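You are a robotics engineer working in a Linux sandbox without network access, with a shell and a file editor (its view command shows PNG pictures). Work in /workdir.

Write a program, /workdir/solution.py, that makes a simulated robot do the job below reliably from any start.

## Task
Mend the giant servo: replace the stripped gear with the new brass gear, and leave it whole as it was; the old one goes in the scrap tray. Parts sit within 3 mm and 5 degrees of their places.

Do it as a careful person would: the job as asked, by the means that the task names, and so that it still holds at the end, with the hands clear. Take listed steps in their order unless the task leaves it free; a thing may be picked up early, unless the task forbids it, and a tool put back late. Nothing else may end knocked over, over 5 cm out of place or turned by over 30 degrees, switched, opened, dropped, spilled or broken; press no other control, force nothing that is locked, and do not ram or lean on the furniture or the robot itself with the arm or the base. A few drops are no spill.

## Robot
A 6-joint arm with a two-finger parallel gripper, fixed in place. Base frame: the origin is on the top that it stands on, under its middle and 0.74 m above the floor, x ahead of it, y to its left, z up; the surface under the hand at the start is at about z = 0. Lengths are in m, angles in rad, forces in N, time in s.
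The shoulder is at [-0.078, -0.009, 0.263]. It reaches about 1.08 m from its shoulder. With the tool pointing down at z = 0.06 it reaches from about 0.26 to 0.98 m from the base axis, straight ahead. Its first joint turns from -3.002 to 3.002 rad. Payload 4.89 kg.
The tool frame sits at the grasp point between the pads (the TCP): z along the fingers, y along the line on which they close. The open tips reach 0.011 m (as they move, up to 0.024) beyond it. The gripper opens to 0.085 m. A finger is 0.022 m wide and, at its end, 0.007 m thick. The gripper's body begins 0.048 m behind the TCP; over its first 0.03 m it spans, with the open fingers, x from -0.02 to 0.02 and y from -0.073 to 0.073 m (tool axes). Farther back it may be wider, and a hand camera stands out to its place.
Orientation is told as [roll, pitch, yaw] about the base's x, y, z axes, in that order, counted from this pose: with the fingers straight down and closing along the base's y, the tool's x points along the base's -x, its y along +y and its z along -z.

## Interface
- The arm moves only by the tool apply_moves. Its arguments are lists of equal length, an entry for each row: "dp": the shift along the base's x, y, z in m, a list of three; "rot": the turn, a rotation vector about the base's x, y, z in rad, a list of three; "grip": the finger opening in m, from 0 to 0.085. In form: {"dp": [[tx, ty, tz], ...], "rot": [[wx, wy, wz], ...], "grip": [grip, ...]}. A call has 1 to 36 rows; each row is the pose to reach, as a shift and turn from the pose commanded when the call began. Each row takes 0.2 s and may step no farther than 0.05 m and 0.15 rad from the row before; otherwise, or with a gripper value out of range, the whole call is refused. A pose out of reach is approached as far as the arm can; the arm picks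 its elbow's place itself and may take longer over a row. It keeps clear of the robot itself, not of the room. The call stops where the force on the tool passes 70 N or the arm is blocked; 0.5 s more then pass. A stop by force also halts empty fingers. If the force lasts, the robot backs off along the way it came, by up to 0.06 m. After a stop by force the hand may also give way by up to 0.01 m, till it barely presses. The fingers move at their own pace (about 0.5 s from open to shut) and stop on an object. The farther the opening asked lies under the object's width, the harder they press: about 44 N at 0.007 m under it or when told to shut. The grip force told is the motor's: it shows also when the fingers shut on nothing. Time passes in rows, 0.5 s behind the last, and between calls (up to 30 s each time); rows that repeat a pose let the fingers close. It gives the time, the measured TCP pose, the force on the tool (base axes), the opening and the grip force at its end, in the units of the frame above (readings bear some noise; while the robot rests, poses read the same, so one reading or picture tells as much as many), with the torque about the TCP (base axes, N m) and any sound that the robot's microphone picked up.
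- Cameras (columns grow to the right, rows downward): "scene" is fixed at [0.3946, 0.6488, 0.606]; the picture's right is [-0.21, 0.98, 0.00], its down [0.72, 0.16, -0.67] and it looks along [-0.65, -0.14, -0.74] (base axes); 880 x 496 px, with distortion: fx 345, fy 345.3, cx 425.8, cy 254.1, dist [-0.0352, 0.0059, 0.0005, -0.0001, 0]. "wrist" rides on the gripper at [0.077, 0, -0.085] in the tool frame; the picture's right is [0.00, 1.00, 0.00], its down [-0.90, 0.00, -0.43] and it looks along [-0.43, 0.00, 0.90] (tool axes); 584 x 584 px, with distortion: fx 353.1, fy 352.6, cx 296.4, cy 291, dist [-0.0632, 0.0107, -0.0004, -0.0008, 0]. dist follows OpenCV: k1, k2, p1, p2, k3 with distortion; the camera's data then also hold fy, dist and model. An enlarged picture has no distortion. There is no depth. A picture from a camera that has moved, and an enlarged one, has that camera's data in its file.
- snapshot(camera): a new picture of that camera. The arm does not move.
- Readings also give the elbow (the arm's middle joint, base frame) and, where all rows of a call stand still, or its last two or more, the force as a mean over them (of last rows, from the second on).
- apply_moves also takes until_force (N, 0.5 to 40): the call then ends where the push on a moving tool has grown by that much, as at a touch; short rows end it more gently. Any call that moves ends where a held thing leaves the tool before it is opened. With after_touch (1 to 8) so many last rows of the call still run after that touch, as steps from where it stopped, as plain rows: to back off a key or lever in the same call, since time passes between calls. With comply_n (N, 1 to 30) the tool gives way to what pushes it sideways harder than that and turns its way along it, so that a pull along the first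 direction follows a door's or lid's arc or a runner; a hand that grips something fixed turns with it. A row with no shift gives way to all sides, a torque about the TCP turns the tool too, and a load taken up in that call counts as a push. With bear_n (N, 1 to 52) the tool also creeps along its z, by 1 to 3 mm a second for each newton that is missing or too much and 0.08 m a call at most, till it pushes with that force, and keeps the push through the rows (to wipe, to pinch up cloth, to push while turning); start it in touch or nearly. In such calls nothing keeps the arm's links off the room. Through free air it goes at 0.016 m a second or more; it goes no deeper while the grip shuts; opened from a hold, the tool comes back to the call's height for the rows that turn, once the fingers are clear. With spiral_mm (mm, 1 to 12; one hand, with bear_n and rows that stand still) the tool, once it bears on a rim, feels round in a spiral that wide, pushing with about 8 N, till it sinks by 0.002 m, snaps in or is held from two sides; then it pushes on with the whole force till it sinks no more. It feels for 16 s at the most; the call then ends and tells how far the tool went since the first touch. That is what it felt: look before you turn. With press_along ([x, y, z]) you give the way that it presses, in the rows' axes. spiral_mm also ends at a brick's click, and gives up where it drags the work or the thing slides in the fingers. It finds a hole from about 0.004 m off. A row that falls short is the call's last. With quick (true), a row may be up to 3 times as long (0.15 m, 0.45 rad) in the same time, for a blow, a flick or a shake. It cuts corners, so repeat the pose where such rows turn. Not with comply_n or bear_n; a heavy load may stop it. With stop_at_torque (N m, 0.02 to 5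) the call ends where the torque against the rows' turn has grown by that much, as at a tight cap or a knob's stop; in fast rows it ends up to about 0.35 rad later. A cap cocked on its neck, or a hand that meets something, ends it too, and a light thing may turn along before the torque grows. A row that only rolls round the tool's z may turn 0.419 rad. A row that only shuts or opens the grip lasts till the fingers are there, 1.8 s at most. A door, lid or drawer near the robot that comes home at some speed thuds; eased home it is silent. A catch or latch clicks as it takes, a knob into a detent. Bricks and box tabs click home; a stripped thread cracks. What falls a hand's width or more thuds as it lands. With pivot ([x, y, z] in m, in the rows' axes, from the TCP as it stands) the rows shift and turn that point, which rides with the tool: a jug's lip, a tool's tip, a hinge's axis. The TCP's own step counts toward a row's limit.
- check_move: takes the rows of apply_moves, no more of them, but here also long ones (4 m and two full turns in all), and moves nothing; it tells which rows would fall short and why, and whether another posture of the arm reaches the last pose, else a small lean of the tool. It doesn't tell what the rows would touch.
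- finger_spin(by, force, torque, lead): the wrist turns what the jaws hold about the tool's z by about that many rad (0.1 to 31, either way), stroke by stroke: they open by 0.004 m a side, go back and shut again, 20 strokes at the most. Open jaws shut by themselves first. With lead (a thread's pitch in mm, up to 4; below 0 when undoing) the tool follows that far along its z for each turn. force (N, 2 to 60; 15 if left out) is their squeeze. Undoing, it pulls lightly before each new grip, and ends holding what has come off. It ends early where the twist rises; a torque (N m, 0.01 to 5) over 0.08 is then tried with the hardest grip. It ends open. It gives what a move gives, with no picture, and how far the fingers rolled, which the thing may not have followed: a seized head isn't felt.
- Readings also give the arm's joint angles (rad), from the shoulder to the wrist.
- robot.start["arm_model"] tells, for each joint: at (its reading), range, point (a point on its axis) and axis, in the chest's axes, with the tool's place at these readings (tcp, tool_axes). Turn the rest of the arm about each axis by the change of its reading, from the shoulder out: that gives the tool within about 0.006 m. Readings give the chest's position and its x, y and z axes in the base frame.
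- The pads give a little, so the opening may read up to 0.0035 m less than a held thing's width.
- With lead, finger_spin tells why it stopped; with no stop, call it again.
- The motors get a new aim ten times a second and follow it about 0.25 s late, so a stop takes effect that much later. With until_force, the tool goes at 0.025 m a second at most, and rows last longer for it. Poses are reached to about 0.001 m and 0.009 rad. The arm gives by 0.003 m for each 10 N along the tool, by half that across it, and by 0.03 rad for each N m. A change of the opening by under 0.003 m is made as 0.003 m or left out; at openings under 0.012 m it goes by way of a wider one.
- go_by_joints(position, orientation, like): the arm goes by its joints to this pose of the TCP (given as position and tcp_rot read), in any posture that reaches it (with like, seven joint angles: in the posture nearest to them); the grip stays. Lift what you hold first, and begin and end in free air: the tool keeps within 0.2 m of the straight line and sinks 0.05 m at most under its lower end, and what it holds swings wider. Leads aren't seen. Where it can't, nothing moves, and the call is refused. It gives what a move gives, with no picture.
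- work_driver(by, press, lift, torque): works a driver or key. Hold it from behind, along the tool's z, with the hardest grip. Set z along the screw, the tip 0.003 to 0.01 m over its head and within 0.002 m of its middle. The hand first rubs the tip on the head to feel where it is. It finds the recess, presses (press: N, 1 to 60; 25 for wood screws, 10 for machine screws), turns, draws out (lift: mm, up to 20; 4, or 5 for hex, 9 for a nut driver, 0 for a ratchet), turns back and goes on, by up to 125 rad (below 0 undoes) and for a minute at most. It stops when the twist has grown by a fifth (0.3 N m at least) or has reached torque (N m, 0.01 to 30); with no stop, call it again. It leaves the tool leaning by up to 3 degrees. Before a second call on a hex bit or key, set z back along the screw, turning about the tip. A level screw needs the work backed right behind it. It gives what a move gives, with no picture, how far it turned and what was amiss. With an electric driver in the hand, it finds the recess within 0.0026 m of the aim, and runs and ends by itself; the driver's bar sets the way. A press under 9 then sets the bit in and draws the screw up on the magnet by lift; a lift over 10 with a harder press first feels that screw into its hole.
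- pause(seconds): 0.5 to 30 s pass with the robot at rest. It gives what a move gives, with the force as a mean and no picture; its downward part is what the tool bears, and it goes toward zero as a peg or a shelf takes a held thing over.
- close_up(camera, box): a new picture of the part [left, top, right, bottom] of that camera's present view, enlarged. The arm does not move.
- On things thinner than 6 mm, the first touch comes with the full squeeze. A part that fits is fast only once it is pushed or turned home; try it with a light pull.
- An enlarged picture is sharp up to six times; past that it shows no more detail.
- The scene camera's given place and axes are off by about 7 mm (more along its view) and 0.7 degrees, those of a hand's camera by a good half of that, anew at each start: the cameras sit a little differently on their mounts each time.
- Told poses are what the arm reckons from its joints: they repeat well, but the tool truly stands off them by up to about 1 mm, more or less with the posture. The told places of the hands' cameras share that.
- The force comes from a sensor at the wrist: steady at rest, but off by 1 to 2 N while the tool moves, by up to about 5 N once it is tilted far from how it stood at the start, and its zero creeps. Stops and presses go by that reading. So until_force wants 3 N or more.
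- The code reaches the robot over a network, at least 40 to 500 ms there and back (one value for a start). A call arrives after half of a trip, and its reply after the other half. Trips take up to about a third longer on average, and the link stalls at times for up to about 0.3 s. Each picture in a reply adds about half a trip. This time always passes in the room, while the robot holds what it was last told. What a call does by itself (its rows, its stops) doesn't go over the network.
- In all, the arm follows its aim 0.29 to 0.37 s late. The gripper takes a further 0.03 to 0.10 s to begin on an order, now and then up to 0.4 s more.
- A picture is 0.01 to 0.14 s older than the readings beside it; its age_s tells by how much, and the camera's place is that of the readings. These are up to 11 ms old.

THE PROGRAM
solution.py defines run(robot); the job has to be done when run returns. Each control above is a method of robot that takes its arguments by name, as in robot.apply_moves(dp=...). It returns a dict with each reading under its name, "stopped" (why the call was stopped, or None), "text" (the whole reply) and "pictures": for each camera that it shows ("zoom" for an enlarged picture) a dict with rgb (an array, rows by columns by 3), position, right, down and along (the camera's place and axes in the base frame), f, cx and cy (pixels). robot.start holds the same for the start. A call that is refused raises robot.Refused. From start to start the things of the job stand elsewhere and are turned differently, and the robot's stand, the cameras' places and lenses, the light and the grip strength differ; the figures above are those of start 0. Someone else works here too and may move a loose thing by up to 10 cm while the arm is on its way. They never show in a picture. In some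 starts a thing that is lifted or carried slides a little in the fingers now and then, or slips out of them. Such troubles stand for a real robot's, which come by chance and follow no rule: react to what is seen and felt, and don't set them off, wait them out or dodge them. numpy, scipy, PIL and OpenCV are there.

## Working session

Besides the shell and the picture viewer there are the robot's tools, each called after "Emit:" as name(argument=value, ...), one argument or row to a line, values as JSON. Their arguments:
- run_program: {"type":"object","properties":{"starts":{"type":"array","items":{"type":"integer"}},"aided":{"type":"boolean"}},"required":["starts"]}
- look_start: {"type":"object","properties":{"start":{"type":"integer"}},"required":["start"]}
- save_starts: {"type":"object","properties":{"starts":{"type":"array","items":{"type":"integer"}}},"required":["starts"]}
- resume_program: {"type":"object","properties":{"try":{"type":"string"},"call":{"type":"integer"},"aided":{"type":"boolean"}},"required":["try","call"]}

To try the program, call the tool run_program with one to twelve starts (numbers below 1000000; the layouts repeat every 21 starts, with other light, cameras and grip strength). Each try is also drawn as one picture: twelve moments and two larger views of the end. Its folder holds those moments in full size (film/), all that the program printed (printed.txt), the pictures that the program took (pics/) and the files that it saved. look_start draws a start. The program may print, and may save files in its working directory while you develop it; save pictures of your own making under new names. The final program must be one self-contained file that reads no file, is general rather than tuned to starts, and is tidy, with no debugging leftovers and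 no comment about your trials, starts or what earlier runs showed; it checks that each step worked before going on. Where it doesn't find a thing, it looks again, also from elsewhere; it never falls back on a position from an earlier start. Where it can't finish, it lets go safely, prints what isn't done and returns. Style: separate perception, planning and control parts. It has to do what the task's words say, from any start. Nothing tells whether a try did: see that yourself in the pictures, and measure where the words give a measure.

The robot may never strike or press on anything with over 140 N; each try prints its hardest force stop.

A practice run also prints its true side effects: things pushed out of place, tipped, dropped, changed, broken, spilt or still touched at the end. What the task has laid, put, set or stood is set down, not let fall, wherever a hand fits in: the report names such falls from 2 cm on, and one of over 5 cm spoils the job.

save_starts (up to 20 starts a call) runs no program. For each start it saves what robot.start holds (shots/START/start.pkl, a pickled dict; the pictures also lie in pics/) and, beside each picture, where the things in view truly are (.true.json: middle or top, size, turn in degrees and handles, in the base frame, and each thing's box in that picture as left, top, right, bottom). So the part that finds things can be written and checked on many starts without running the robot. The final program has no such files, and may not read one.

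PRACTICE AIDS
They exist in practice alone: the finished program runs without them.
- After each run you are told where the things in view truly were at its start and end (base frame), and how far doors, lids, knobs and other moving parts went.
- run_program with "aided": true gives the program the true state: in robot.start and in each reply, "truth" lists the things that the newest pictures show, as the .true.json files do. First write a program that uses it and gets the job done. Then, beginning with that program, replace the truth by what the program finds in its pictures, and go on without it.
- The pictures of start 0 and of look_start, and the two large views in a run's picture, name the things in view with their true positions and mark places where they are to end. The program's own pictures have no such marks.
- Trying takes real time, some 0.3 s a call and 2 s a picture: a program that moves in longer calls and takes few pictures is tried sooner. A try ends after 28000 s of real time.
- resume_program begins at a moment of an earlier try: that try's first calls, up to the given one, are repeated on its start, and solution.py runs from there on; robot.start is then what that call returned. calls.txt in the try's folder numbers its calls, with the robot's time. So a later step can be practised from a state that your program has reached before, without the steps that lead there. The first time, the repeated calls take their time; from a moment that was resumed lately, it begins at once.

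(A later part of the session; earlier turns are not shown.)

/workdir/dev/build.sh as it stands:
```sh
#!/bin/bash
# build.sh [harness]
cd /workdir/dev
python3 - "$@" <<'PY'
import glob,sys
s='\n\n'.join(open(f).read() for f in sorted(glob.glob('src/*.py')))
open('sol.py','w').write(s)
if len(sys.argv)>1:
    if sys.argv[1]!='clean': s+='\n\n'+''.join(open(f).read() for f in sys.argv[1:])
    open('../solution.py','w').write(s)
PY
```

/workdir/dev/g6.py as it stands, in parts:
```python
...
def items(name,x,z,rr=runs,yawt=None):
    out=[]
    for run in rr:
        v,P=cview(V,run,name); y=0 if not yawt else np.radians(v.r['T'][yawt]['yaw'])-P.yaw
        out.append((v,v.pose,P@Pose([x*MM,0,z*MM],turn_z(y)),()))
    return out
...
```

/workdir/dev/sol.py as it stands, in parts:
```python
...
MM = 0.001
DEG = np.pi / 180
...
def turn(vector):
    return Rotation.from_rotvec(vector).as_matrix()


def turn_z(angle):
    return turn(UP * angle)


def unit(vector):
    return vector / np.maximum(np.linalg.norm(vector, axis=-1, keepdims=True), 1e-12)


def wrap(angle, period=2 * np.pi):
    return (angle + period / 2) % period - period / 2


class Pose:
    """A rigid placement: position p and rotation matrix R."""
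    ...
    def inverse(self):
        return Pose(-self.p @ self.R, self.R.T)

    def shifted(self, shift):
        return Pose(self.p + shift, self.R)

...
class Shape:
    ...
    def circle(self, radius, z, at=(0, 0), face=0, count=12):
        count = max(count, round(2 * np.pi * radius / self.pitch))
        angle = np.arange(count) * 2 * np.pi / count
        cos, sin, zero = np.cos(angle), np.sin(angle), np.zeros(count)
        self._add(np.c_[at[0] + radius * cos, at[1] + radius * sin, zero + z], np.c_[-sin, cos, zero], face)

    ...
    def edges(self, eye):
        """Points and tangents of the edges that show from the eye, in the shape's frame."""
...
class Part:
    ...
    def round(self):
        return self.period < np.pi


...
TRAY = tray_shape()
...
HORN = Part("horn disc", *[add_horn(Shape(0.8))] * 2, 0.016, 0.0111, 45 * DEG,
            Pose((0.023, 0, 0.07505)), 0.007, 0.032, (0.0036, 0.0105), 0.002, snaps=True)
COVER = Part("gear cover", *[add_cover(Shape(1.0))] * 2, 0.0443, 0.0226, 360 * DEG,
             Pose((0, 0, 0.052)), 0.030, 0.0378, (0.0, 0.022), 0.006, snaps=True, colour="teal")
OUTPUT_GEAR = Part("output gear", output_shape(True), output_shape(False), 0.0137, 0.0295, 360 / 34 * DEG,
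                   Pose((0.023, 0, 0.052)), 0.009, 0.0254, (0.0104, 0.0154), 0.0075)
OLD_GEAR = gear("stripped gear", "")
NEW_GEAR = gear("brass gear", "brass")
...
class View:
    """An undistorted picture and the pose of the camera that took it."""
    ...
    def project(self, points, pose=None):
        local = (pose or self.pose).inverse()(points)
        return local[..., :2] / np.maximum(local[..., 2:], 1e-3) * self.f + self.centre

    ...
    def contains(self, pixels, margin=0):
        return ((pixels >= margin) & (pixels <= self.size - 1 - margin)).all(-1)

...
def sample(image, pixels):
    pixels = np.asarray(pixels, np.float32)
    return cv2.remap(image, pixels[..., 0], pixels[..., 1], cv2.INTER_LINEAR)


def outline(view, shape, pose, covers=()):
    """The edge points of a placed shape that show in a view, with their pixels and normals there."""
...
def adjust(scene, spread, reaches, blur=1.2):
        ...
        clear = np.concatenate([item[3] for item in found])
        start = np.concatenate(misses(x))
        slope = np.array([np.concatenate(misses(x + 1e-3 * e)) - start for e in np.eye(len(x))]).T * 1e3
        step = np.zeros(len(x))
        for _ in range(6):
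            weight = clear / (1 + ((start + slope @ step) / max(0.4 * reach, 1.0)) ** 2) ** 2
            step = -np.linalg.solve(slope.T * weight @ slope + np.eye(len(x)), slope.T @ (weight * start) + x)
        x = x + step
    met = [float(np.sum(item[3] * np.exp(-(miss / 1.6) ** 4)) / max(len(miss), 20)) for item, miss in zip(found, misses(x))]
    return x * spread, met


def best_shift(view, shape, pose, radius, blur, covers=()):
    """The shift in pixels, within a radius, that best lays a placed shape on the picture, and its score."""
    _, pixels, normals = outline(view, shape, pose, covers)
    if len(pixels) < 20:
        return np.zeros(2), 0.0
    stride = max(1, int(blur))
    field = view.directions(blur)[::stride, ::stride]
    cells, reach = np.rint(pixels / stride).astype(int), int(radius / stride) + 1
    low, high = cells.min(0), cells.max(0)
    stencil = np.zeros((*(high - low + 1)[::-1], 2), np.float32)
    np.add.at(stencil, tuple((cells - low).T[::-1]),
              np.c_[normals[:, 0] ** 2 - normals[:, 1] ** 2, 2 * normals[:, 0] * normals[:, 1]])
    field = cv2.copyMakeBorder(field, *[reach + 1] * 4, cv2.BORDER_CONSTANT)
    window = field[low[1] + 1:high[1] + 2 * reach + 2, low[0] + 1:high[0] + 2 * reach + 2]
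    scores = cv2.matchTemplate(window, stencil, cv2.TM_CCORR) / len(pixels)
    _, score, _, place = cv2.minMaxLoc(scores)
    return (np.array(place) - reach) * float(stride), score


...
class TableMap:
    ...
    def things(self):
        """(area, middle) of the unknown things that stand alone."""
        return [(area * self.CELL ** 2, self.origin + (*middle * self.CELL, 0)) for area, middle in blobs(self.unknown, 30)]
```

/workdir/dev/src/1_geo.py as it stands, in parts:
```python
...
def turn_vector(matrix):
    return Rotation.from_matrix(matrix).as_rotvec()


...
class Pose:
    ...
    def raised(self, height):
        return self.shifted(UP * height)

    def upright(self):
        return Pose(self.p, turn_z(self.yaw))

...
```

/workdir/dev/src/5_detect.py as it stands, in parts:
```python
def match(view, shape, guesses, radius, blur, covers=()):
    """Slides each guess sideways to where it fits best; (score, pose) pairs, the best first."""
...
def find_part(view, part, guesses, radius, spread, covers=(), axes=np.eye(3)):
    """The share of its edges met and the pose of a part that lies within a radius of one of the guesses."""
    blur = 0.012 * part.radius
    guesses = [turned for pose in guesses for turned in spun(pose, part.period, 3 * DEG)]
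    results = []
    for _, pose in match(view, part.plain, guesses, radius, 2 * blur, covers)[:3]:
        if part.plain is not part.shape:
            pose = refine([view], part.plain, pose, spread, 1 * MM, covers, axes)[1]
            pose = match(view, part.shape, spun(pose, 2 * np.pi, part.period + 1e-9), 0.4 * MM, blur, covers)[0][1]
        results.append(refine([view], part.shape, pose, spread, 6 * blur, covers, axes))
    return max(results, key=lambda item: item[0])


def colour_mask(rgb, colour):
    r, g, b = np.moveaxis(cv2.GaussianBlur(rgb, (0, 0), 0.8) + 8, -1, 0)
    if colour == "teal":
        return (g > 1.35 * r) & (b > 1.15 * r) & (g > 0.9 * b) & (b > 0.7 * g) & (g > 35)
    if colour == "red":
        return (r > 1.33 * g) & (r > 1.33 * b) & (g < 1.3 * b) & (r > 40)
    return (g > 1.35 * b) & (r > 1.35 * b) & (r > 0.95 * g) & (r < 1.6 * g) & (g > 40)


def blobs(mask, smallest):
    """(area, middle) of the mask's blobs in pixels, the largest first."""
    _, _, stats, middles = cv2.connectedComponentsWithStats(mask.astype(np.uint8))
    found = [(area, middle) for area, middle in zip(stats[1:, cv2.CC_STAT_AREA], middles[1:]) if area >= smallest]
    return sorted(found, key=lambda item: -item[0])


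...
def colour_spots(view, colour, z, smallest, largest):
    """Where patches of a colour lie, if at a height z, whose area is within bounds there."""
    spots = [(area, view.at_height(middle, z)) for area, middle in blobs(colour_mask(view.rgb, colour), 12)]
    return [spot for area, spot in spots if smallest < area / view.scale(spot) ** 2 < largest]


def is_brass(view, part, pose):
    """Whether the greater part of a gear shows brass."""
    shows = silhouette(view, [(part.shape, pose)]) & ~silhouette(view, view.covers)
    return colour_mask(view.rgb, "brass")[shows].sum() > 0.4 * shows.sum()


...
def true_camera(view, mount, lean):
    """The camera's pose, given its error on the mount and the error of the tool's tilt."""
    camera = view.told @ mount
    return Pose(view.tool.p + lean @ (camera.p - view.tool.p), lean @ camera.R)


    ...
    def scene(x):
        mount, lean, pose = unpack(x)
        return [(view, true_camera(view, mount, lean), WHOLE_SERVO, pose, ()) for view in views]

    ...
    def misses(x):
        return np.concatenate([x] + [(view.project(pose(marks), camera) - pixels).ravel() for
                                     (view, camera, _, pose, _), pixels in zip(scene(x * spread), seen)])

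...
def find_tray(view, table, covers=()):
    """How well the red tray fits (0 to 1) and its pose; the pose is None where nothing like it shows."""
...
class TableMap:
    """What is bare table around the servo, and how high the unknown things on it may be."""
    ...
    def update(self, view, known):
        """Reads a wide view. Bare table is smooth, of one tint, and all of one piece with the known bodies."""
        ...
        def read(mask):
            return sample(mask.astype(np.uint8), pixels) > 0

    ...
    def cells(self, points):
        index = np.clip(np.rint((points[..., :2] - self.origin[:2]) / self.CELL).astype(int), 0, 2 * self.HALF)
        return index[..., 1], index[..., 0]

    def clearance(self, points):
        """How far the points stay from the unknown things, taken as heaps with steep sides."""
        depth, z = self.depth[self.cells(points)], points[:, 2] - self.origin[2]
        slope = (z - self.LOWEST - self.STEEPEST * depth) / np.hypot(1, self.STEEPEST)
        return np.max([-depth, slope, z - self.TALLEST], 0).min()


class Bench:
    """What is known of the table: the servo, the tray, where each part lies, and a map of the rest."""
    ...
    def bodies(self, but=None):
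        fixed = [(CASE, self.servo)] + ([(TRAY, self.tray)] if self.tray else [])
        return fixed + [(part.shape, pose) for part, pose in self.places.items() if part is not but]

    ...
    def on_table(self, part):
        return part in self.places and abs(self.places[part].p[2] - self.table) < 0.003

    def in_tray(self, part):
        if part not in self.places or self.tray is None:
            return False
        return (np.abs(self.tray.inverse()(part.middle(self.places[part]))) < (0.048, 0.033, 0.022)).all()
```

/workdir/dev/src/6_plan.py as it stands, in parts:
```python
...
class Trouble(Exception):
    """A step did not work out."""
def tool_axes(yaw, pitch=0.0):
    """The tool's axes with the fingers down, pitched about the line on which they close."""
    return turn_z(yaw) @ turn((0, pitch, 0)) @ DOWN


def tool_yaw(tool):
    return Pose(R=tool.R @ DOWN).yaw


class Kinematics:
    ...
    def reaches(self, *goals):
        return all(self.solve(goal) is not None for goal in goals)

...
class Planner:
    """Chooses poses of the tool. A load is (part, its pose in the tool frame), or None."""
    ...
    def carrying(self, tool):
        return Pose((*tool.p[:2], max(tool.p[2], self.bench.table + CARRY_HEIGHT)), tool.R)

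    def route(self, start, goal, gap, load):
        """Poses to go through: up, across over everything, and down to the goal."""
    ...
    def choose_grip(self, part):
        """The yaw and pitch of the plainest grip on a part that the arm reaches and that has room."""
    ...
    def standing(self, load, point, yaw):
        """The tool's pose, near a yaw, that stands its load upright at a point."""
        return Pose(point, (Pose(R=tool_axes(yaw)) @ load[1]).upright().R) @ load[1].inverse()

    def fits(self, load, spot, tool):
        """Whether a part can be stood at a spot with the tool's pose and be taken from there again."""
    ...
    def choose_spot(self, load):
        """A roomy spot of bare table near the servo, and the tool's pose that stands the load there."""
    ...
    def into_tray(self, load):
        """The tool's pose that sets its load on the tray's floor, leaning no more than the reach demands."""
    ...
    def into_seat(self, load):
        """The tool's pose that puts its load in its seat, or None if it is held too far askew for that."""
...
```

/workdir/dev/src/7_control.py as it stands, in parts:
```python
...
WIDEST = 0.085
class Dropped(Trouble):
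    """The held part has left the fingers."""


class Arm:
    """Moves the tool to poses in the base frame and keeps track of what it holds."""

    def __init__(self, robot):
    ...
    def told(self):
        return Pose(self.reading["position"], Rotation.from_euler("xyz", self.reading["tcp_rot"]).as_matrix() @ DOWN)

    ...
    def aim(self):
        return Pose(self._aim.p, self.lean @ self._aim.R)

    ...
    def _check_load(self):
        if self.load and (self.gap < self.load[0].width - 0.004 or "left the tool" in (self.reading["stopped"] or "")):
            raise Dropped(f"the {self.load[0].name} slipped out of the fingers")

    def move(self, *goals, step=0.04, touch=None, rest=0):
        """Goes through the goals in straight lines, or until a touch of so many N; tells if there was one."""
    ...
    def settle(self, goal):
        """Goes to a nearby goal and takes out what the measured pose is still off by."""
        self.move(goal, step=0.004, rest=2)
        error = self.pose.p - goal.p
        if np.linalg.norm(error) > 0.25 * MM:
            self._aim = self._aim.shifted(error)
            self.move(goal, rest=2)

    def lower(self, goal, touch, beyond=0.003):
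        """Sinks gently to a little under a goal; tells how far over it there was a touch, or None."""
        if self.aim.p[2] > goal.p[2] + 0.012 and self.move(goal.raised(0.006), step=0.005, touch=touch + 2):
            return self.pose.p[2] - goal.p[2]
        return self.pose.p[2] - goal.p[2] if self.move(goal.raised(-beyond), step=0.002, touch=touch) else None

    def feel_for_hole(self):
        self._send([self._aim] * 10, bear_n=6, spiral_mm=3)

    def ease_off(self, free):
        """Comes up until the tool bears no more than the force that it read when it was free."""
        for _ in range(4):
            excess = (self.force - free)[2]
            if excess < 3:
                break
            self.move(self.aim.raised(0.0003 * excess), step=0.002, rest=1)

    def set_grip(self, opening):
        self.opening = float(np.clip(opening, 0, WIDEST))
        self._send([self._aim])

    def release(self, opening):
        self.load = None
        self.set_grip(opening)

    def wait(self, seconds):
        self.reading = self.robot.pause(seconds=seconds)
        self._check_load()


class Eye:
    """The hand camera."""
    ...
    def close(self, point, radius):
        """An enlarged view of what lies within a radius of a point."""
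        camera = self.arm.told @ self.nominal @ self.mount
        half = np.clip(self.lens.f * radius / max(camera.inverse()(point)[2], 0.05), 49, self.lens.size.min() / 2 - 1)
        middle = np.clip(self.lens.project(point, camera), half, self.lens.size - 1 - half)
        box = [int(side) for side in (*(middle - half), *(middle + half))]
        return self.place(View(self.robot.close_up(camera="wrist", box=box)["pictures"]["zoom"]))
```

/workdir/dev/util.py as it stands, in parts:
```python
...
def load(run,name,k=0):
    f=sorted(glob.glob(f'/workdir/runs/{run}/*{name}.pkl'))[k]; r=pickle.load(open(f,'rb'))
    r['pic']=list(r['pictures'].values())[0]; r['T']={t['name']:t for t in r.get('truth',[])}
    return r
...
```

```bash
cd /workdir/dev; python3 - <<'E'
s=open('src/4_view.py').read()
old=s[s.index('    met = [float('):s.index('def best_shift')]
new='''    met = []
    for (_, camera, shape, pose, _), (*_, clear), miss in zip(scene(x * spread), found, misses(x)):
        expected = max(len(miss), 0.3 * len(shape.edges(pose.inverse()(camera.p))[0]), 20)
        met.append(float(np.sum(clear * np.exp(-(miss / 1.6) ** 4)) / expected))
    return x * spread, met


'''
s=s.replace(old,new)
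open('src/4_view.py','w').write(s)
s=open('src/5_detect.py').read()
s=s.replace("match(view, part.plain, guesses, radius, 2 * blur, covers)[:3]","match(view, part.plain, guesses, radius, 2 * blur, covers if radius < 0.015 else ())[:3]")
s=s.replace('''    def clearance(self, points):''','''    def things(self, smallest, largest):
        """The middles of the unknown things that stand alone and have an area within bounds."""
        return [self.origin + (*middle * self.CELL, 0) for area, middle in blobs(self.depth > 0, 1)
                if smallest < area * self.CELL ** 2 < largest]

    def clearance(self, points):''')
s=s.replace('''def colour_mask(''','''def find_resting(view, part, guess, radius, covers):
    """The share of its edges met and the pose of a part that stands within a radius of a guess."""
    met, pose = find_part(view, part, [guess], radius, (0.003, 0.003, 0.002, 0.005, 0.005, 0.1), covers)
    if part in (OLD_GEAR, NEW_GEAR) and is_brass(view, part, pose) != (part is NEW_GEAR):
        return 0.0, pose
    return met, pose


def find_held(view, part, held):
    """The share of its edges met and the pose in the tool frame of a part that may have slid in the fingers."""
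    spread, results = (0.003, 0.0005, 0.003, 0.02, 0.1, 0.1), []
    band = Pose(held((0, 0, np.mean(part.band))))
    for pitch in np.array([0, 10, -10, 20, -20, 32, -32]) * DEG:
        guess = view.tool @ band @ Pose(R=turn((0, pitch, 0))) @ band.inverse() @ held
        results.append(find_part(view, part, [guess], 0.007, spread, axes=view.tool.R))
        if results[-1][0] > 0.5:
            break
    met, pose = max(results, key=lambda item: item[0])
    ray = unit(pose.p - view.pose.p)
    depth_doubt = np.clip((view.tool(held.p) - pose.p) @ ray, -0.6 * MM, 0.6 * MM)
    return met, view.tool.inverse() @ pose.shifted(ray * depth_doubt)


def colour_mask(''',1)
open('src/5_detect.py','w').write(s)

s=open('src/7_control.py').read()
s=s.replace('''    """The held part has left the fingers."""
''','''    """The held part has left the fingers."""

    def __init__(self, part, point):
        super().__init__(f"the {part.name} slipped out of the fingers")
        self.part, self.point = part, point
''')
s=s.replace('''            raise Dropped(f"the {self.load[0].name} slipped out of the fingers")
''','''            part, self.load = self.load[0], None
            raise Dropped(part, self.told.p)
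''')
open('src/7_control.py','w').write(s)
E
cat > src/8_job.py <<'E'
# ======================================================================= Job

OVER_EVERYTHING = 0.38
SURE = 0.42               # the share of a part's edges that has to be met
ATTEMPTS = 7


class Lookout:
    """Takes the hand to where it can see, and keeps the picture of the bench up to date."""

    def __init__(self, robot, arm):
        self.robot, self.arm, self.eye = robot, arm, Eye(robot, arm)
        self.bench = self.planner = None
        self.last_seen = {}

    def servo_hints(self):
        """Rough poses of what may be the servo: from the fixed camera first, then from looking round."""
        def ranked(view):
            found = [find_servo(view, spot) for spot in colour_spots(view, "teal", 0.04, 0.0005, 0.01)[:10]]
            return [pose for met, pose in sorted(found, key=lambda item: -item[0])[:2] if met > 0.3]

        post = self.arm.aim
        yield from ranked(View(self.robot.start["pictures"]["scene"]))
        for angle in np.array([0, 60, 120, 180, -120, -60]) * DEG:
            tool = Pose(post.p, tool_axes(tool_yaw(post) + angle, -0.45))
            if self.arm.kinematics.reaches(tool):
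                self.arm.move(tool, rest=1)
                yield from ranked(self.eye.wide())

    def find_servo(self):
        """Finds the servo, calibrates the hand camera on it and maps the table round it."""
        self.arm.move(self.arm.aim.raised(max(0.0, OVER_EVERYTHING - self.arm.aim.p[2])))
        self.arm.set_grip(WIDEST)
        for hint in self.servo_hints():
            point = hint.p * (1, 1, 0)
            tools = [self.arm.kinematics.view(point, SURVEY_HEIGHT, hint.yaw + flip) for flip in (0, np.pi)]
            if not any(tools):
                continue
            self.arm.move(tools[0] or tools[1], rest=1)
            wide = self.eye.wide()
            spots = colour_spots(wide, "teal", 0.04, 0.001, 0.008)
            for spot in sorted(spots, key=lambda spot: np.linalg.norm(spot - point))[:5]:
                met, servo = find_servo(self.eye.close(spot, 0.16), spot)
                if met > 0.6 and self.calibrate(servo, wide):
                    return
        raise Trouble("the servo is not to be seen")

    def calibrate(self, servo, wide):
        kinematics = self.arm.kinematics
        flipped = not kinematics.reaches(Pose(servo((0, 0, 0.1)), tool_axes(servo.yaw)))
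        heading = servo.yaw + np.pi * flipped
        self.adopt(servo, heading, wide)
        views, middle = [], servo((0, 0, 0.05))
        for offset, pitch in ((0, 0), (-1.2, 0), (1.2, 0), (0, -0.4)):
            tool = kinematics.view(middle, 0.105, heading + offset, pitch)
            if tool is not None and self.planner.clearance(tool, self.arm.gap) > 0.01:
                self.travel(tool, rest=3)
                views.append(self.eye.close(middle, 0.075))
        if len(views) < 2:
            return False
        mount, lean, found, met = calibrate(views, servo)
        if met < 0.6:
            return False
        self.eye.mount, self.arm.lean = mount, lean
        wide.pose = true_camera(wide, mount, lean)
        self.adopt(found, heading + wrap(found.yaw - servo.yaw), wide)
        return True

    def adopt(self, servo, heading, wide):
        self.bench = Bench(servo)
        self.planner = Planner(self.arm.kinematics, self.bench, heading)
        self.read_table(wide)

    def travel(self, goal, rest=1):
        *across, _ = self.planner.route(self.arm.aim, goal, self.arm.gap, self.arm.load)
        self.arm.move(*across, rest=2)
        if self.arm.move(goal, step=0.005, touch=8 if goal.p[2] < across[-1].p[2] - 0.002 else None, rest=rest):
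            raise Trouble("something is in the hand's way")

    def read_table(self, view):
        """Updates the map from a wide view; tells whether the tray showed in it."""
        others = [body for body in self.bench.bodies() if body[0] is not TRAY]
        fit, tray = find_tray(view, self.bench.table, others)
        if fit > 0.75:
            self.bench.tray = tray
        self.bench.map.update(view, self.bench.bodies())
        return fit > 0.75

    def survey(self, point, height=CARRY_HEIGHT, yaw=None):
        """Looks at the table round a point; returns the view and whether the tray showed in it."""
        self.travel(self.planner.view(point, height, self.arm.gap, self.arm.load, yaw))
        view = self.eye.wide()
        return view, self.read_table(view)

    def sight(self, part, guess, radius):
        """Looks closely for a part within a radius of a guess, and notes its place if it is there."""
        view = self.eye.close(part.middle(guess), 1.3 * part.radius + radius)
        met, pose = find_resting(view, part, guess, radius, self.bench.bodies(but=part))
        if met > SURE:
            self.bench.places[part] = pose
        return met > SURE

    def search_spots(self, part, view, around):
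        """Where a missing part may stand, the likeliest first."""
        area = np.pi * part.radius ** 2
        likely = self.bench.map.things(0.4 * area, 5 * area)
        if part.colour:
            likely += colour_spots(view, part.colour, self.bench.table + part.height / 2, 0.1 * area, 2 * area)
        steps = np.arange(-2, 3) * 0.08
        tiles = [around + (x, y, 0) for x in steps for y in steps]
        tiles = [tile for tile in tiles if self.bench.map.room[self.bench.map.cells(tile)] < 0.05]
        looked = []
        for spots in (likely, tiles):
            for spot in sorted(spots, key=lambda spot: np.linalg.norm(spot - around)):
                spot = np.array([*spot[:2], self.bench.table])
                fresh = all(np.linalg.norm(spot - other) > 0.025 for other in looked)
                if fresh and np.linalg.norm(spot - around) < 0.3 and view.contains(view.project(spot), 10):
                    looked.append(spot)
                    yield spot

    def search(self, part):
        """Looks for a part that is not where it was, from one side after another."""
        if part in self.bench.places:
            self.last_seen[part] = self.bench.places.pop(part).p
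        around = np.array([*self.last_seen.get(part, self.bench.servo.p)[:2], self.bench.table])
        seat = self.bench.seats[part]
        for offset in (0, 1.3, -1.3):
            view, _ = self.survey(around, SURVEY_HEIGHT, self.planner.heading + offset)
            near_seat = part in self.last_seen and np.linalg.norm((seat.p - around)[:2]) < 0.05
            if ((near_seat and self.sight(part, seat, 0.006))
                    or any(self.sight(part, Pose(spot), 0.045) for spot in self.search_spots(part, view, around))):
                self.bench.map.update(view, self.bench.bodies())
                return
        raise Trouble(f"the {part.name} is not to be seen")

    def hover(self, part, grip):
        """The tool's pose over a grip, with the fingertips clear of the part."""
        return grip.raised(max(part.height + 0.016, 0.036 * self.bench.on_table(part)) - part.tips)

    def locate(self, part):
        """Measures a part from just over it, with the fingers open; returns the tool's pose for gripping it."""
        for _ in range(4):
            if part not in self.bench.places:
                self.search(part)
            if not self.bench.seated(part):
                view, _ = self.survey(self.bench.places[part].p)
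                if not self.sight(part, self.bench.places[part], 0.02):
                    self.search(part)
                    continue
                self.bench.map.update(view, self.bench.bodies())
            expected = self.bench.places[part]
            yaw, pitch = self.planner.choose_grip(part)
            self.arm.opening = part.opening
            self.travel(self.hover(part, self.planner.grip(part, expected, yaw, pitch)), rest=2)
            if not self.sight(part, expected, 0.008):
                self.search(part)
                continue
            place = self.bench.places[part]
            turned = 0.0 if part.round else wrap(place.yaw - expected.yaw)
            if np.linalg.norm(place.p - expected.p) < 0.004 and abs(turned) < 5 * DEG:
                return self.planner.grip(part, place, yaw + turned, pitch)
        raise Trouble(f"the {part.name} does not stay where it was seen")

    def locate_tray(self):
        around = (self.bench.tray or self.bench.servo).p
        for height, offset in ((CARRY_HEIGHT + 0.02, 0), (0.25, 0), (SURVEY_HEIGHT, 1.3), (SURVEY_HEIGHT, -1.3)):
            if self.survey(around, height, self.planner.heading + offset)[1]:
                return
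        raise Trouble("the scrap tray is not to be seen")

    def measure_load(self):
        """Measures how the held part sits in the fingers; tells whether it could."""
        part, held = self.arm.load
        view = self.eye.close(part.middle(self.arm.pose @ held), 1.3 * part.radius + 0.009)
        met, held = find_held(view, part, held)
        if met > 0.8 * SURE:
            self.arm.load = part, held
        return met > 0.8 * SURE


class Job:
    def __init__(self, robot):
        self.arm = Arm(robot)
        self.look = Lookout(robot, self.arm)
        self.steps = [
            ("take off the horn disc", lambda: self.remove(HORN)),
            ("take off the gear cover", lambda: self.remove(COVER)),
            ("take out the output gear", lambda: self.remove(OUTPUT_GEAR)),
            ("put the stripped gear in the scrap tray", self.scrap),
            ("fit the brass gear", lambda: self.install(NEW_GEAR)),
            ("put back the output gear", lambda: self.install(OUTPUT_GEAR)),
            ("put back the gear cover", lambda: self.install(COVER)),
            ("put back the horn disc", lambda: self.install(HORN)),
            ("see that the stripped gear is still in the tray", self.check_tray)]
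        self.untouched = {HORN, OUTPUT_GEAR, OLD_GEAR}

    @property
    def bench(self):
        return self.look.bench

    @property
    def planner(self):
        return self.look.planner

    def note_turn(self, part):
        """Keeps how a part was turned in its seat, so that it or its spare goes back the same way."""
        if part in self.untouched and self.bench.seated(part):
            self.untouched.remove(part)
            seat = Pose(self.bench.seats[part].p, turn_z(self.bench.places[part].yaw))
            self.bench.seats[NEW_GEAR if part is OLD_GEAR else part] = seat

    def pick(self, part, grip):
        self.note_turn(part)
        self.arm.move(Pose((*grip.p[:2], self.arm.aim.p[2]), grip.R), step=0.004, rest=1)
        early = self.arm.lower(grip, touch=4, beyond=0.0)
        if early is not None:
            if early > 0.002:
                raise Trouble(f"the fingers met something over the {part.name}")
            self.arm.move(self.arm.aim.raised(0.0007), rest=1)
        self.arm.set_grip(part.width - 0.012)
        if abs(self.arm.gap - part.width) > 0.0025:
            self.arm.set_grip(part.opening)
            raise Trouble(f"the fingers missed the {part.name}")
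        seated = self.bench.seated(part)
        held = self.arm.pose.inverse() @ self.bench.places.pop(part)
        self.arm.load = part, held.shifted((0, -held((0, 0, np.mean(part.band)))[1], 0))
        start = self.arm.aim
        if (self.arm.move(start.raised(0.008), step=0.002, touch=30)
                or seated and self.arm.move(start.raised(part.engages + 0.005), step=0.005, touch=20)):
            self.let_go()
            raise Trouble(f"the {part.name} does not come free")

    def let_go(self):
        part, held = self.arm.load
        self.bench.places[part] = self.arm.pose @ held
        self.arm.release(part.opening)

    def confirm(self, part, place):
        """Backs the open hand away from a part just let go, and sees that it stands at a place."""
        self.arm.move(self.look.hover(part, self.arm.aim), step=0.01, rest=2)
        if not self.look.sight(part, place, 0.008):
            self.look.last_seen[part] = self.bench.places.pop(part).p
            raise Trouble(f"the {part.name} does not stand where it was put")

    def set_down(self, tool):
        self.arm.move(Pose((*tool.p[:2], self.arm.aim.p[2]), tool.R), step=0.004, rest=1)
        height = self.arm.lower(tool, touch=3, beyond=0.005)
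        if height is None or height > 0.005:
            raise Trouble(f"the {self.arm.load[0].name} did not touch down where it should")
        self.let_go()

    def set_aside(self):
        """Stands the held part on a free spot of the table."""
        part = self.arm.load[0]
        ahead = turn_z(self.planner.heading) @ (part.radius + 0.02, 0, 0)
        for _ in range(4):
            spot, tool = self.planner.choose_spot(self.arm.load)
            self.look.survey(spot + ahead)
            if self.planner.fits(self.arm.load, spot, tool):
                break
        else:
            raise Trouble(f"no spot stays free for the {part.name}")
        self.look.travel(tool.raised(0.035))
        self.look.measure_load()
        self.set_down(self.planner.standing(self.arm.load, spot, tool_yaw(tool)))
        self.confirm(part, self.bench.places[part].upright())

    def remove(self, part):
        if not self.arm.load:
            grip = self.look.locate(part)
            if self.bench.on_table(part):
                return
            self.pick(part, grip)
        self.set_aside()

    def scrap(self):
        if not self.arm.load:
            self.pick(OLD_GEAR, self.look.locate(OLD_GEAR))
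        for _ in range(4):
            before = self.bench.tray
            self.look.locate_tray()
            if before and np.linalg.norm(before.p - self.bench.tray.p) < 0.01:
                break
        self.look.measure_load()
        tool = self.planner.into_tray(self.arm.load)
        self.look.travel(tool.raised(0.03))
        self.set_down(tool)
        if not self.seen_in_tray():
            raise Trouble("the stripped gear is not in the tray")

    def seen_in_tray(self):
        self.look.locate_tray()
        if self.look.sight(OLD_GEAR, self.bench.tray.raised(0.004), 0.045):
            return self.bench.in_tray(OLD_GEAR)
        return False

    def check_tray(self):
        if self.arm.load or not self.seen_in_tray():
            self.scrap()

    def install(self, part):
        if not self.arm.load:
            grip = self.look.locate(part)
            if self.bench.seated(part) and not part.push:
                return
            self.pick(part, grip)
        free = self.insert(part)
        if part.push:
            self.press_home(part, free)
        self.arm.ease_off(free)
        self.let_go()
        self.confirm(part, self.bench.seats[part])
        if not self.bench.seated(part):
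            raise Trouble(f"the {part.name} does not sit in its place")

    def seat_pose(self):
        tool = self.planner.into_seat(self.arm.load)
        if tool is None:
            name = self.arm.load[0].name
            self.set_aside()
            raise Trouble(f"the {name} needs a squarer grip")
        return tool

    def height_over_seat(self):
        part, held = self.arm.load
        return (self.arm.pose @ held).p[2] - self.bench.seats[part].p[2]

    def insert(self, part):
        """Slides the held part down into its seat; returns the force that the tool read while free."""
        over = part.engages + 0.004
        self.look.travel(self.seat_pose().raised(over + 0.004), rest=2)
        self.look.measure_load()
        tool = self.seat_pose()
        self.look.travel(tool.raised(over))
        self.arm.settle(tool.raised(over))
        free, self.arm.sounds = self.arm.force, ""
        self.arm.lower(tool, touch=4)
        if self.height_over_seat() > 0.002:
            self.look.measure_load()
        if self.height_over_seat() > 0.002:
            self.arm.feel_for_hole()
            self.arm.ease_off(free)
            self.arm.lower(self.arm.aim.raised(-self.height_over_seat()), touch=4)
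        if self.height_over_seat() > 0.002:
            raise Trouble(f"the {part.name} did not go into its place")
        return free

    def press_home(self, part, free):
        for force in (part.push, part.push + 8):
            if "snap" not in self.arm.sounds:
                self.arm.move(self.arm.aim.raised(-0.015), step=0.002, touch=force)
                self.arm.ease_off(free)
        if "snap" not in self.arm.sounds:
            raise Trouble(f"the {part.name} did not snap home")

    def back_off(self, trouble):
        """Takes the hand up after a trouble, and notes where a dropped part went."""
        try:
            if isinstance(trouble, Dropped):
                self.look.last_seen[trouble.part] = trouble.point
                self.arm.set_grip(trouble.part.opening)
                self.arm.wait(1.5)
            self.arm.move(self.planner.carrying(self.arm.aim), step=0.005, touch=30)
        except Dropped as dropped:
            self.back_off(dropped)

    def persist(self, step):
        for attempt in range(1, ATTEMPTS + 1):
            try:
                return step()
            except Trouble as trouble:
                self.back_off(trouble)
                if attempt == ATTEMPTS:
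                    raise
                print(f"Trying again, since {trouble}.")

    def withdraw(self):
        """Sets down whatever is still held and takes the hand up."""
        if self.arm.load:
            try:
                self.set_aside()
            except Trouble:
                if self.arm.load:
                    self.arm.move(self.arm.aim.raised(self.bench.table - self.arm.aim.p[2]), step=0.004, touch=3)
                    self.let_go()
        if self.bench:
            self.arm.move(self.planner.carrying(self.arm.aim), step=0.02)
            self.arm.move(self.planner.view(self.bench.servo.p, 0.22, self.arm.gap))

    def run(self):
        left = list(self.steps)
        try:
            self.look.find_servo()
            while left:
                self.persist(left[0][1])
                left.pop(0)
        except (Trouble, self.arm.robot.Refused) as trouble:
            print(f"Stopped, since {trouble}. Not done: {'; '.join(name for name, _ in left)}.")
        try:
            self.withdraw()
        except (Trouble, self.arm.robot.Refused) as trouble:
            print(f"The hand is not clear, since {trouble}.")
        if not left:
            print("The servo is mended and the stripped gear is in the scrap tray.")


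def run(robot):
    Job(robot).run()
E
cat > harness.py <<'E'
import pickle as _pk, time as _time, traceback as _tb
np.set_printoptions(precision=2, suppress=True, linewidth=200)
_LOG=open('log.txt','w'); _T={}; _N=[0]; _S={}
_TN={'horn disc':'horn disc','gear cover':'gear cover','output gear':'output gear','stripped gear':'stripped gear','brass gear':'new brass gear'}
def _log(*a):
    print('%6.1f'%_S.get('t',0),*a,file=_LOG); _LOG.flush()
class _Rob:
    def __init__(s,r): s._r=r; s.start=r.start; s.Refused=r.Refused; s._upd(r.start)
    def _upd(s,r):
        if 'time_s' in r: _S['t']=r['time_s']
        for t in r.get('truth',[]):
            if 'centre' not in t: continue
            o=_T.get(t['name']); job=_S.get('job'); held=job and job.arm.load and _TN[job.arm.load[0].name]
            if o and t['name']!=held and np.linalg.norm(np.array(o['centre'])-t['centre'])>0.004: _log('TRUTHMOVED',t['name'],o['centre'],o['yaw'],'->',t['centre'],t['yaw'],t['tilt'])
            _T[t['name']]=t
    def __getattr__(s,n):
        f=getattr(s._r,n)
        def g(**k):
            r=f(**k); s._upd(r)
            if n=='apply_moves':
                extra=[l for l in r['text'].split('\n') if l.startswith(('heard','stopped')) or 'spiral_mm' in k and not ':' in l[:22]]
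                _log('   mv',len(k['dp']),np.array(k['dp'][-1])*1e3,{a:b for a,b in k.items() if a not in('dp','rot','grip')},'p',r['position'],'F',r['force'],'gap',r['finger_gap'],[e[:70] for e in extra])
            if n in('snapshot','close_up'):
                _N[0]+=1; _S['pic']=r
            return r
        return g
def _true(part):
    t=_T.get(_TN[part.name])
    if t: return np.array(t['centre']),t
    return None,None
def _err(part,pose):
    c,t=_true(part); job=_S['job']
    if c is None: return ''
    if 'off' not in _S: return ''
    e=job.bench.servo.R.T@(part.middle(pose)-c-_S['off'])*1e3
    return 'err %s yaw %.1f tilt %.1f/%s'%(e,wrap(pose.yaw/DEG-t['yaw'],part.period/DEG),pose.tilt/DEG,t['tilt'])
def _save(tag,view,items,**extra):
    im=np.ascontiguousarray(view.rgb[:,:,::-1].astype(np.uint8))
    job=_S['job']
    if _S.get('pkl'): _pk.dump(dict(jpg=cv2.imencode('.png',im)[1],f=view.f,centre=view.centre,pose=(view.pose.p,view.pose.R),tool=(view.tool.p,view.tool.R),gap=job.arm.gap,truth=dict(_T),servo=(job.bench.servo.p,job.bench.servo.R) if job.bench else None,**extra),open('%03d_%s.pkl'%(_N[0],tag),'wb'))
    for shape,pose in items:
        for p in outline(view,shape,pose)[1]: cv2.circle(im,tuple(np.rint(p*16).astype(int)),12,(255,0,255),-1,cv2.LINE_AA,4)
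    cv2.imwrite('%03d_%s.jpg'%(_N[0],tag),im)
def _wrap(name,after):
    f=globals()[name]
    def g(*a,**k):
        t0=_time.process_time(); r=f(*a,**k); after(r,_time.process_time()-t0,*a,**k); return r
    globals()[name]=g
def _a(r,dt,view,part,guess,radius,covers):
    _log('rest',_N[0],part.name,'met %.2f'%r[0],'r',radius,'shift',(r[1].p-guess.p)*1e3,_err(part,r[1]),'%.1fs'%dt); _save('rest',view,[(part.shape,r[1])],part=part.name,guess=(guess.p,guess.R),radius=radius)
_wrap('find_resting',_a)
def _a(r,dt,view,part,held):
    d=held.inverse()@r[1]
    _log('held',_N[0],part.name,'met %.2f'%r[0],'shift',(r[1].p-held.p)*1e3,'turn %.1f tilt %.1f'%(wrap(d.yaw,part.period)/DEG,d.tilt/DEG),_err(part,view.tool@r[1]),'%.1fs'%dt); _save('held',view,[(part.shape,view.tool@r[1])],part=part.name,held=(held.p,held.R))
_wrap('find_held',_a)
def _a(r,dt,views,servo):
    if 'gear cover' in _T: _S['off']=r[2]((0,0,0.063))-_T['gear cover']['centre']
    _log('cal',len(views),'met %.2f'%r[3],'mount',r[0].p*1e3,'lean',turn_vector(r[1])/DEG,'servo',r[2].p*1e3,'%.1f'%(r[2].yaw/DEG),'off',_S.get('off',np.zeros(3))*1e3)
_wrap('calibrate',_a)
_wrap('find_servo',lambda r,dt,view,spot:_log('servo met %.2f'%r[0],r[1].p*1e3,'%.0f'%(r[1].yaw/DEG)))
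_wrap('find_tray',lambda r,dt,*a:_log('tray fit %.2f'%r[0],r[1] and (r[1].p-_T.get('scrap tray',{}).get('centre',0))*1e3,'%.1fs'%dt))
_mu=TableMap.update
def _u(self,view,known):
    _mu(self,view,known)
    o=sample(view.rgb,view.project(self.points))[:,:,::-1].astype(np.uint8).copy()
    if self.depth is not None:
        o[self.depth>0]=o[self.depth>0]*0.6+(0,0,100); o[self.explained]=o[self.explained]*0.6+(100,0,0)
    cv2.imwrite('%03d_map.jpg'%_N[0],o); _save('wide',view,[])
TableMap.update=_u
def _trace(cls,name,show=None):
    f=getattr(cls,name)
    def g(self,*a,**k):
        t0=_time.process_time()
        if not show: _log('>',name,*[x.name for x in a if isinstance(x,Part)])
        r=f(self,*a,**k)
        if show: _log('=',name,show(self,r),'%.1fs'%(_time.process_time()-t0))
        return r
    setattr(cls,name,g)
for _n in ('pick','set_aside','scrap','insert','press_home','confirm','check_tray'): _trace(Job,_n)
for _n in ('locate','search','locate_tray'): _trace(Lookout,_n)
_trace(Planner,'choose_grip',lambda s,r:(round(wrap(r[0]-s.heading)/DEG),round(r[1]/DEG)))
_trace(Planner,'choose_spot',lambda s,r:(s.bench.servo.inverse()(r[0])*1e3,round(wrap(tool_yaw(r[1])-s.heading)/DEG)))
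_trace(Planner,'into_tray',lambda s,r:(s.bench.tray.inverse()(r.p)*1e3,round(wrap(tool_yaw(r)-s.heading)/DEG),round(Pose(R=r.R@DOWN).tilt/DEG)))
_trace(Planner,'route',lambda s,r:'%.0f %.0f'%((r[0].p[2]-s.bench.table)*1e3,(r[1].p[2]-s.bench.table)*1e3))
_trace(Job,'height_over_seat',lambda s,r:'%.1f lat %s'%(r*1e3,s.bench.servo.R.T@((s.arm.pose@s.arm.load[1]).p-s.bench.seats[s.arm.load[0]].p)*1e3))
_bo=Job.back_off
def _b(self,t):
    _log('TROUBLE',t,[(_T[n]['centre'],_T[n]['tilt']) for p,n in _TN.items() if p in str(t) and n in _T],self.arm.told.p*1e3); _bo(self,t)
Job.back_off=_b
def run(robot):
    rob=_Rob(robot); job=Job(rob); _S['job']=job; _S['pkl']=True
    try: job.run()
    except Exception: _tb.print_exc(file=_LOG); _LOG.flush(); print(_tb.format_exc()[-900:])
    print('t',_S['t'],'pics',_N[0],'cpu %.0f'%_time.process_time())
E
./build.sh harness.py; python3 -c "
import sys; sys.path.insert(0,'/workdir/dev'); import sol"; python3 -m pyflakes sol.py 2>/dev/null
```

```text
(no output)
```

Emit:
run_program(
  starts=[0],
  aided=true,
)

```text
start 0: the program ran to its end; ended at 523 s after 421 calls; force stops 0; side effects: none; picture: runs/009_start0/film.png
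truly, at the start (base frame, m): new brass gear middle [0.311, 0.573, 0.006], turned -136.0 degrees; gear cover middle [0.257, 0.52, 0.063], turned 90.0 degrees; horn disc middle [0.257, 0.543, 0.081], turned 90.0 degrees; scrap tray top [0.269, 0.705, 0.004], turned 106.0 degrees; servo leaflet middle [-0.062, 0.534, 0.133], turned 102.0 degrees
truly, at the end (base frame, m): new brass gear middle [0.311, 0.573, 0.006], turned -136.0 degrees; output gear middle [0.167, 0.42, 0.015], turned 90.0 degrees; gear cover middle [0.387, 0.43, 0.011], turned 90.0 degrees; horn disc middle [0.147, 0.49, 0.006], turned 90.0 degrees; stripped gear middle [0.268, 0.703, 0.01], turned 90.0 degrees; scrap tray top [0.269, 0.705, 0.004], turned 106.0 degrees; scrap tray middle [0.269, 0.705, 0.011], turned 106.0 degrees; servo leaflet middle [-0.062, 0.534, 0.133], turned 102.0 degrees; rover aerial middle [0.205, 0.827, 0.044], turned 90.0 degrees; aerial block middle [0.205, 0.827, 0.007], turned 90.0 degrees; rover receiver middle [0.277, 0.833, 0.008], turned 80.0 degrees; rover wheel middle [0.26, 0.905, 0.032], turned -67.0 degrees
Trying again, since the brass gear does not stay where it was seen.
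Trying again, since the brass gear does not stay where it was seen.
Trying again, since the brass gear does not stay where it was seen.
Trying again, since the brass gear does not stay where it was seen.
Trying again, since the brass gear does not stay where it was seen.
Trying again, since the brass gear does not stay where it was seen.
Stopped, since the brass gear does not stay where it was seen. Not done: fit the brass gear; put back the output gear; put back the gear cover; put back the horn disc; see that the stripped gear is still in the tray.
t 522.6 pics 217 cpu 102
```

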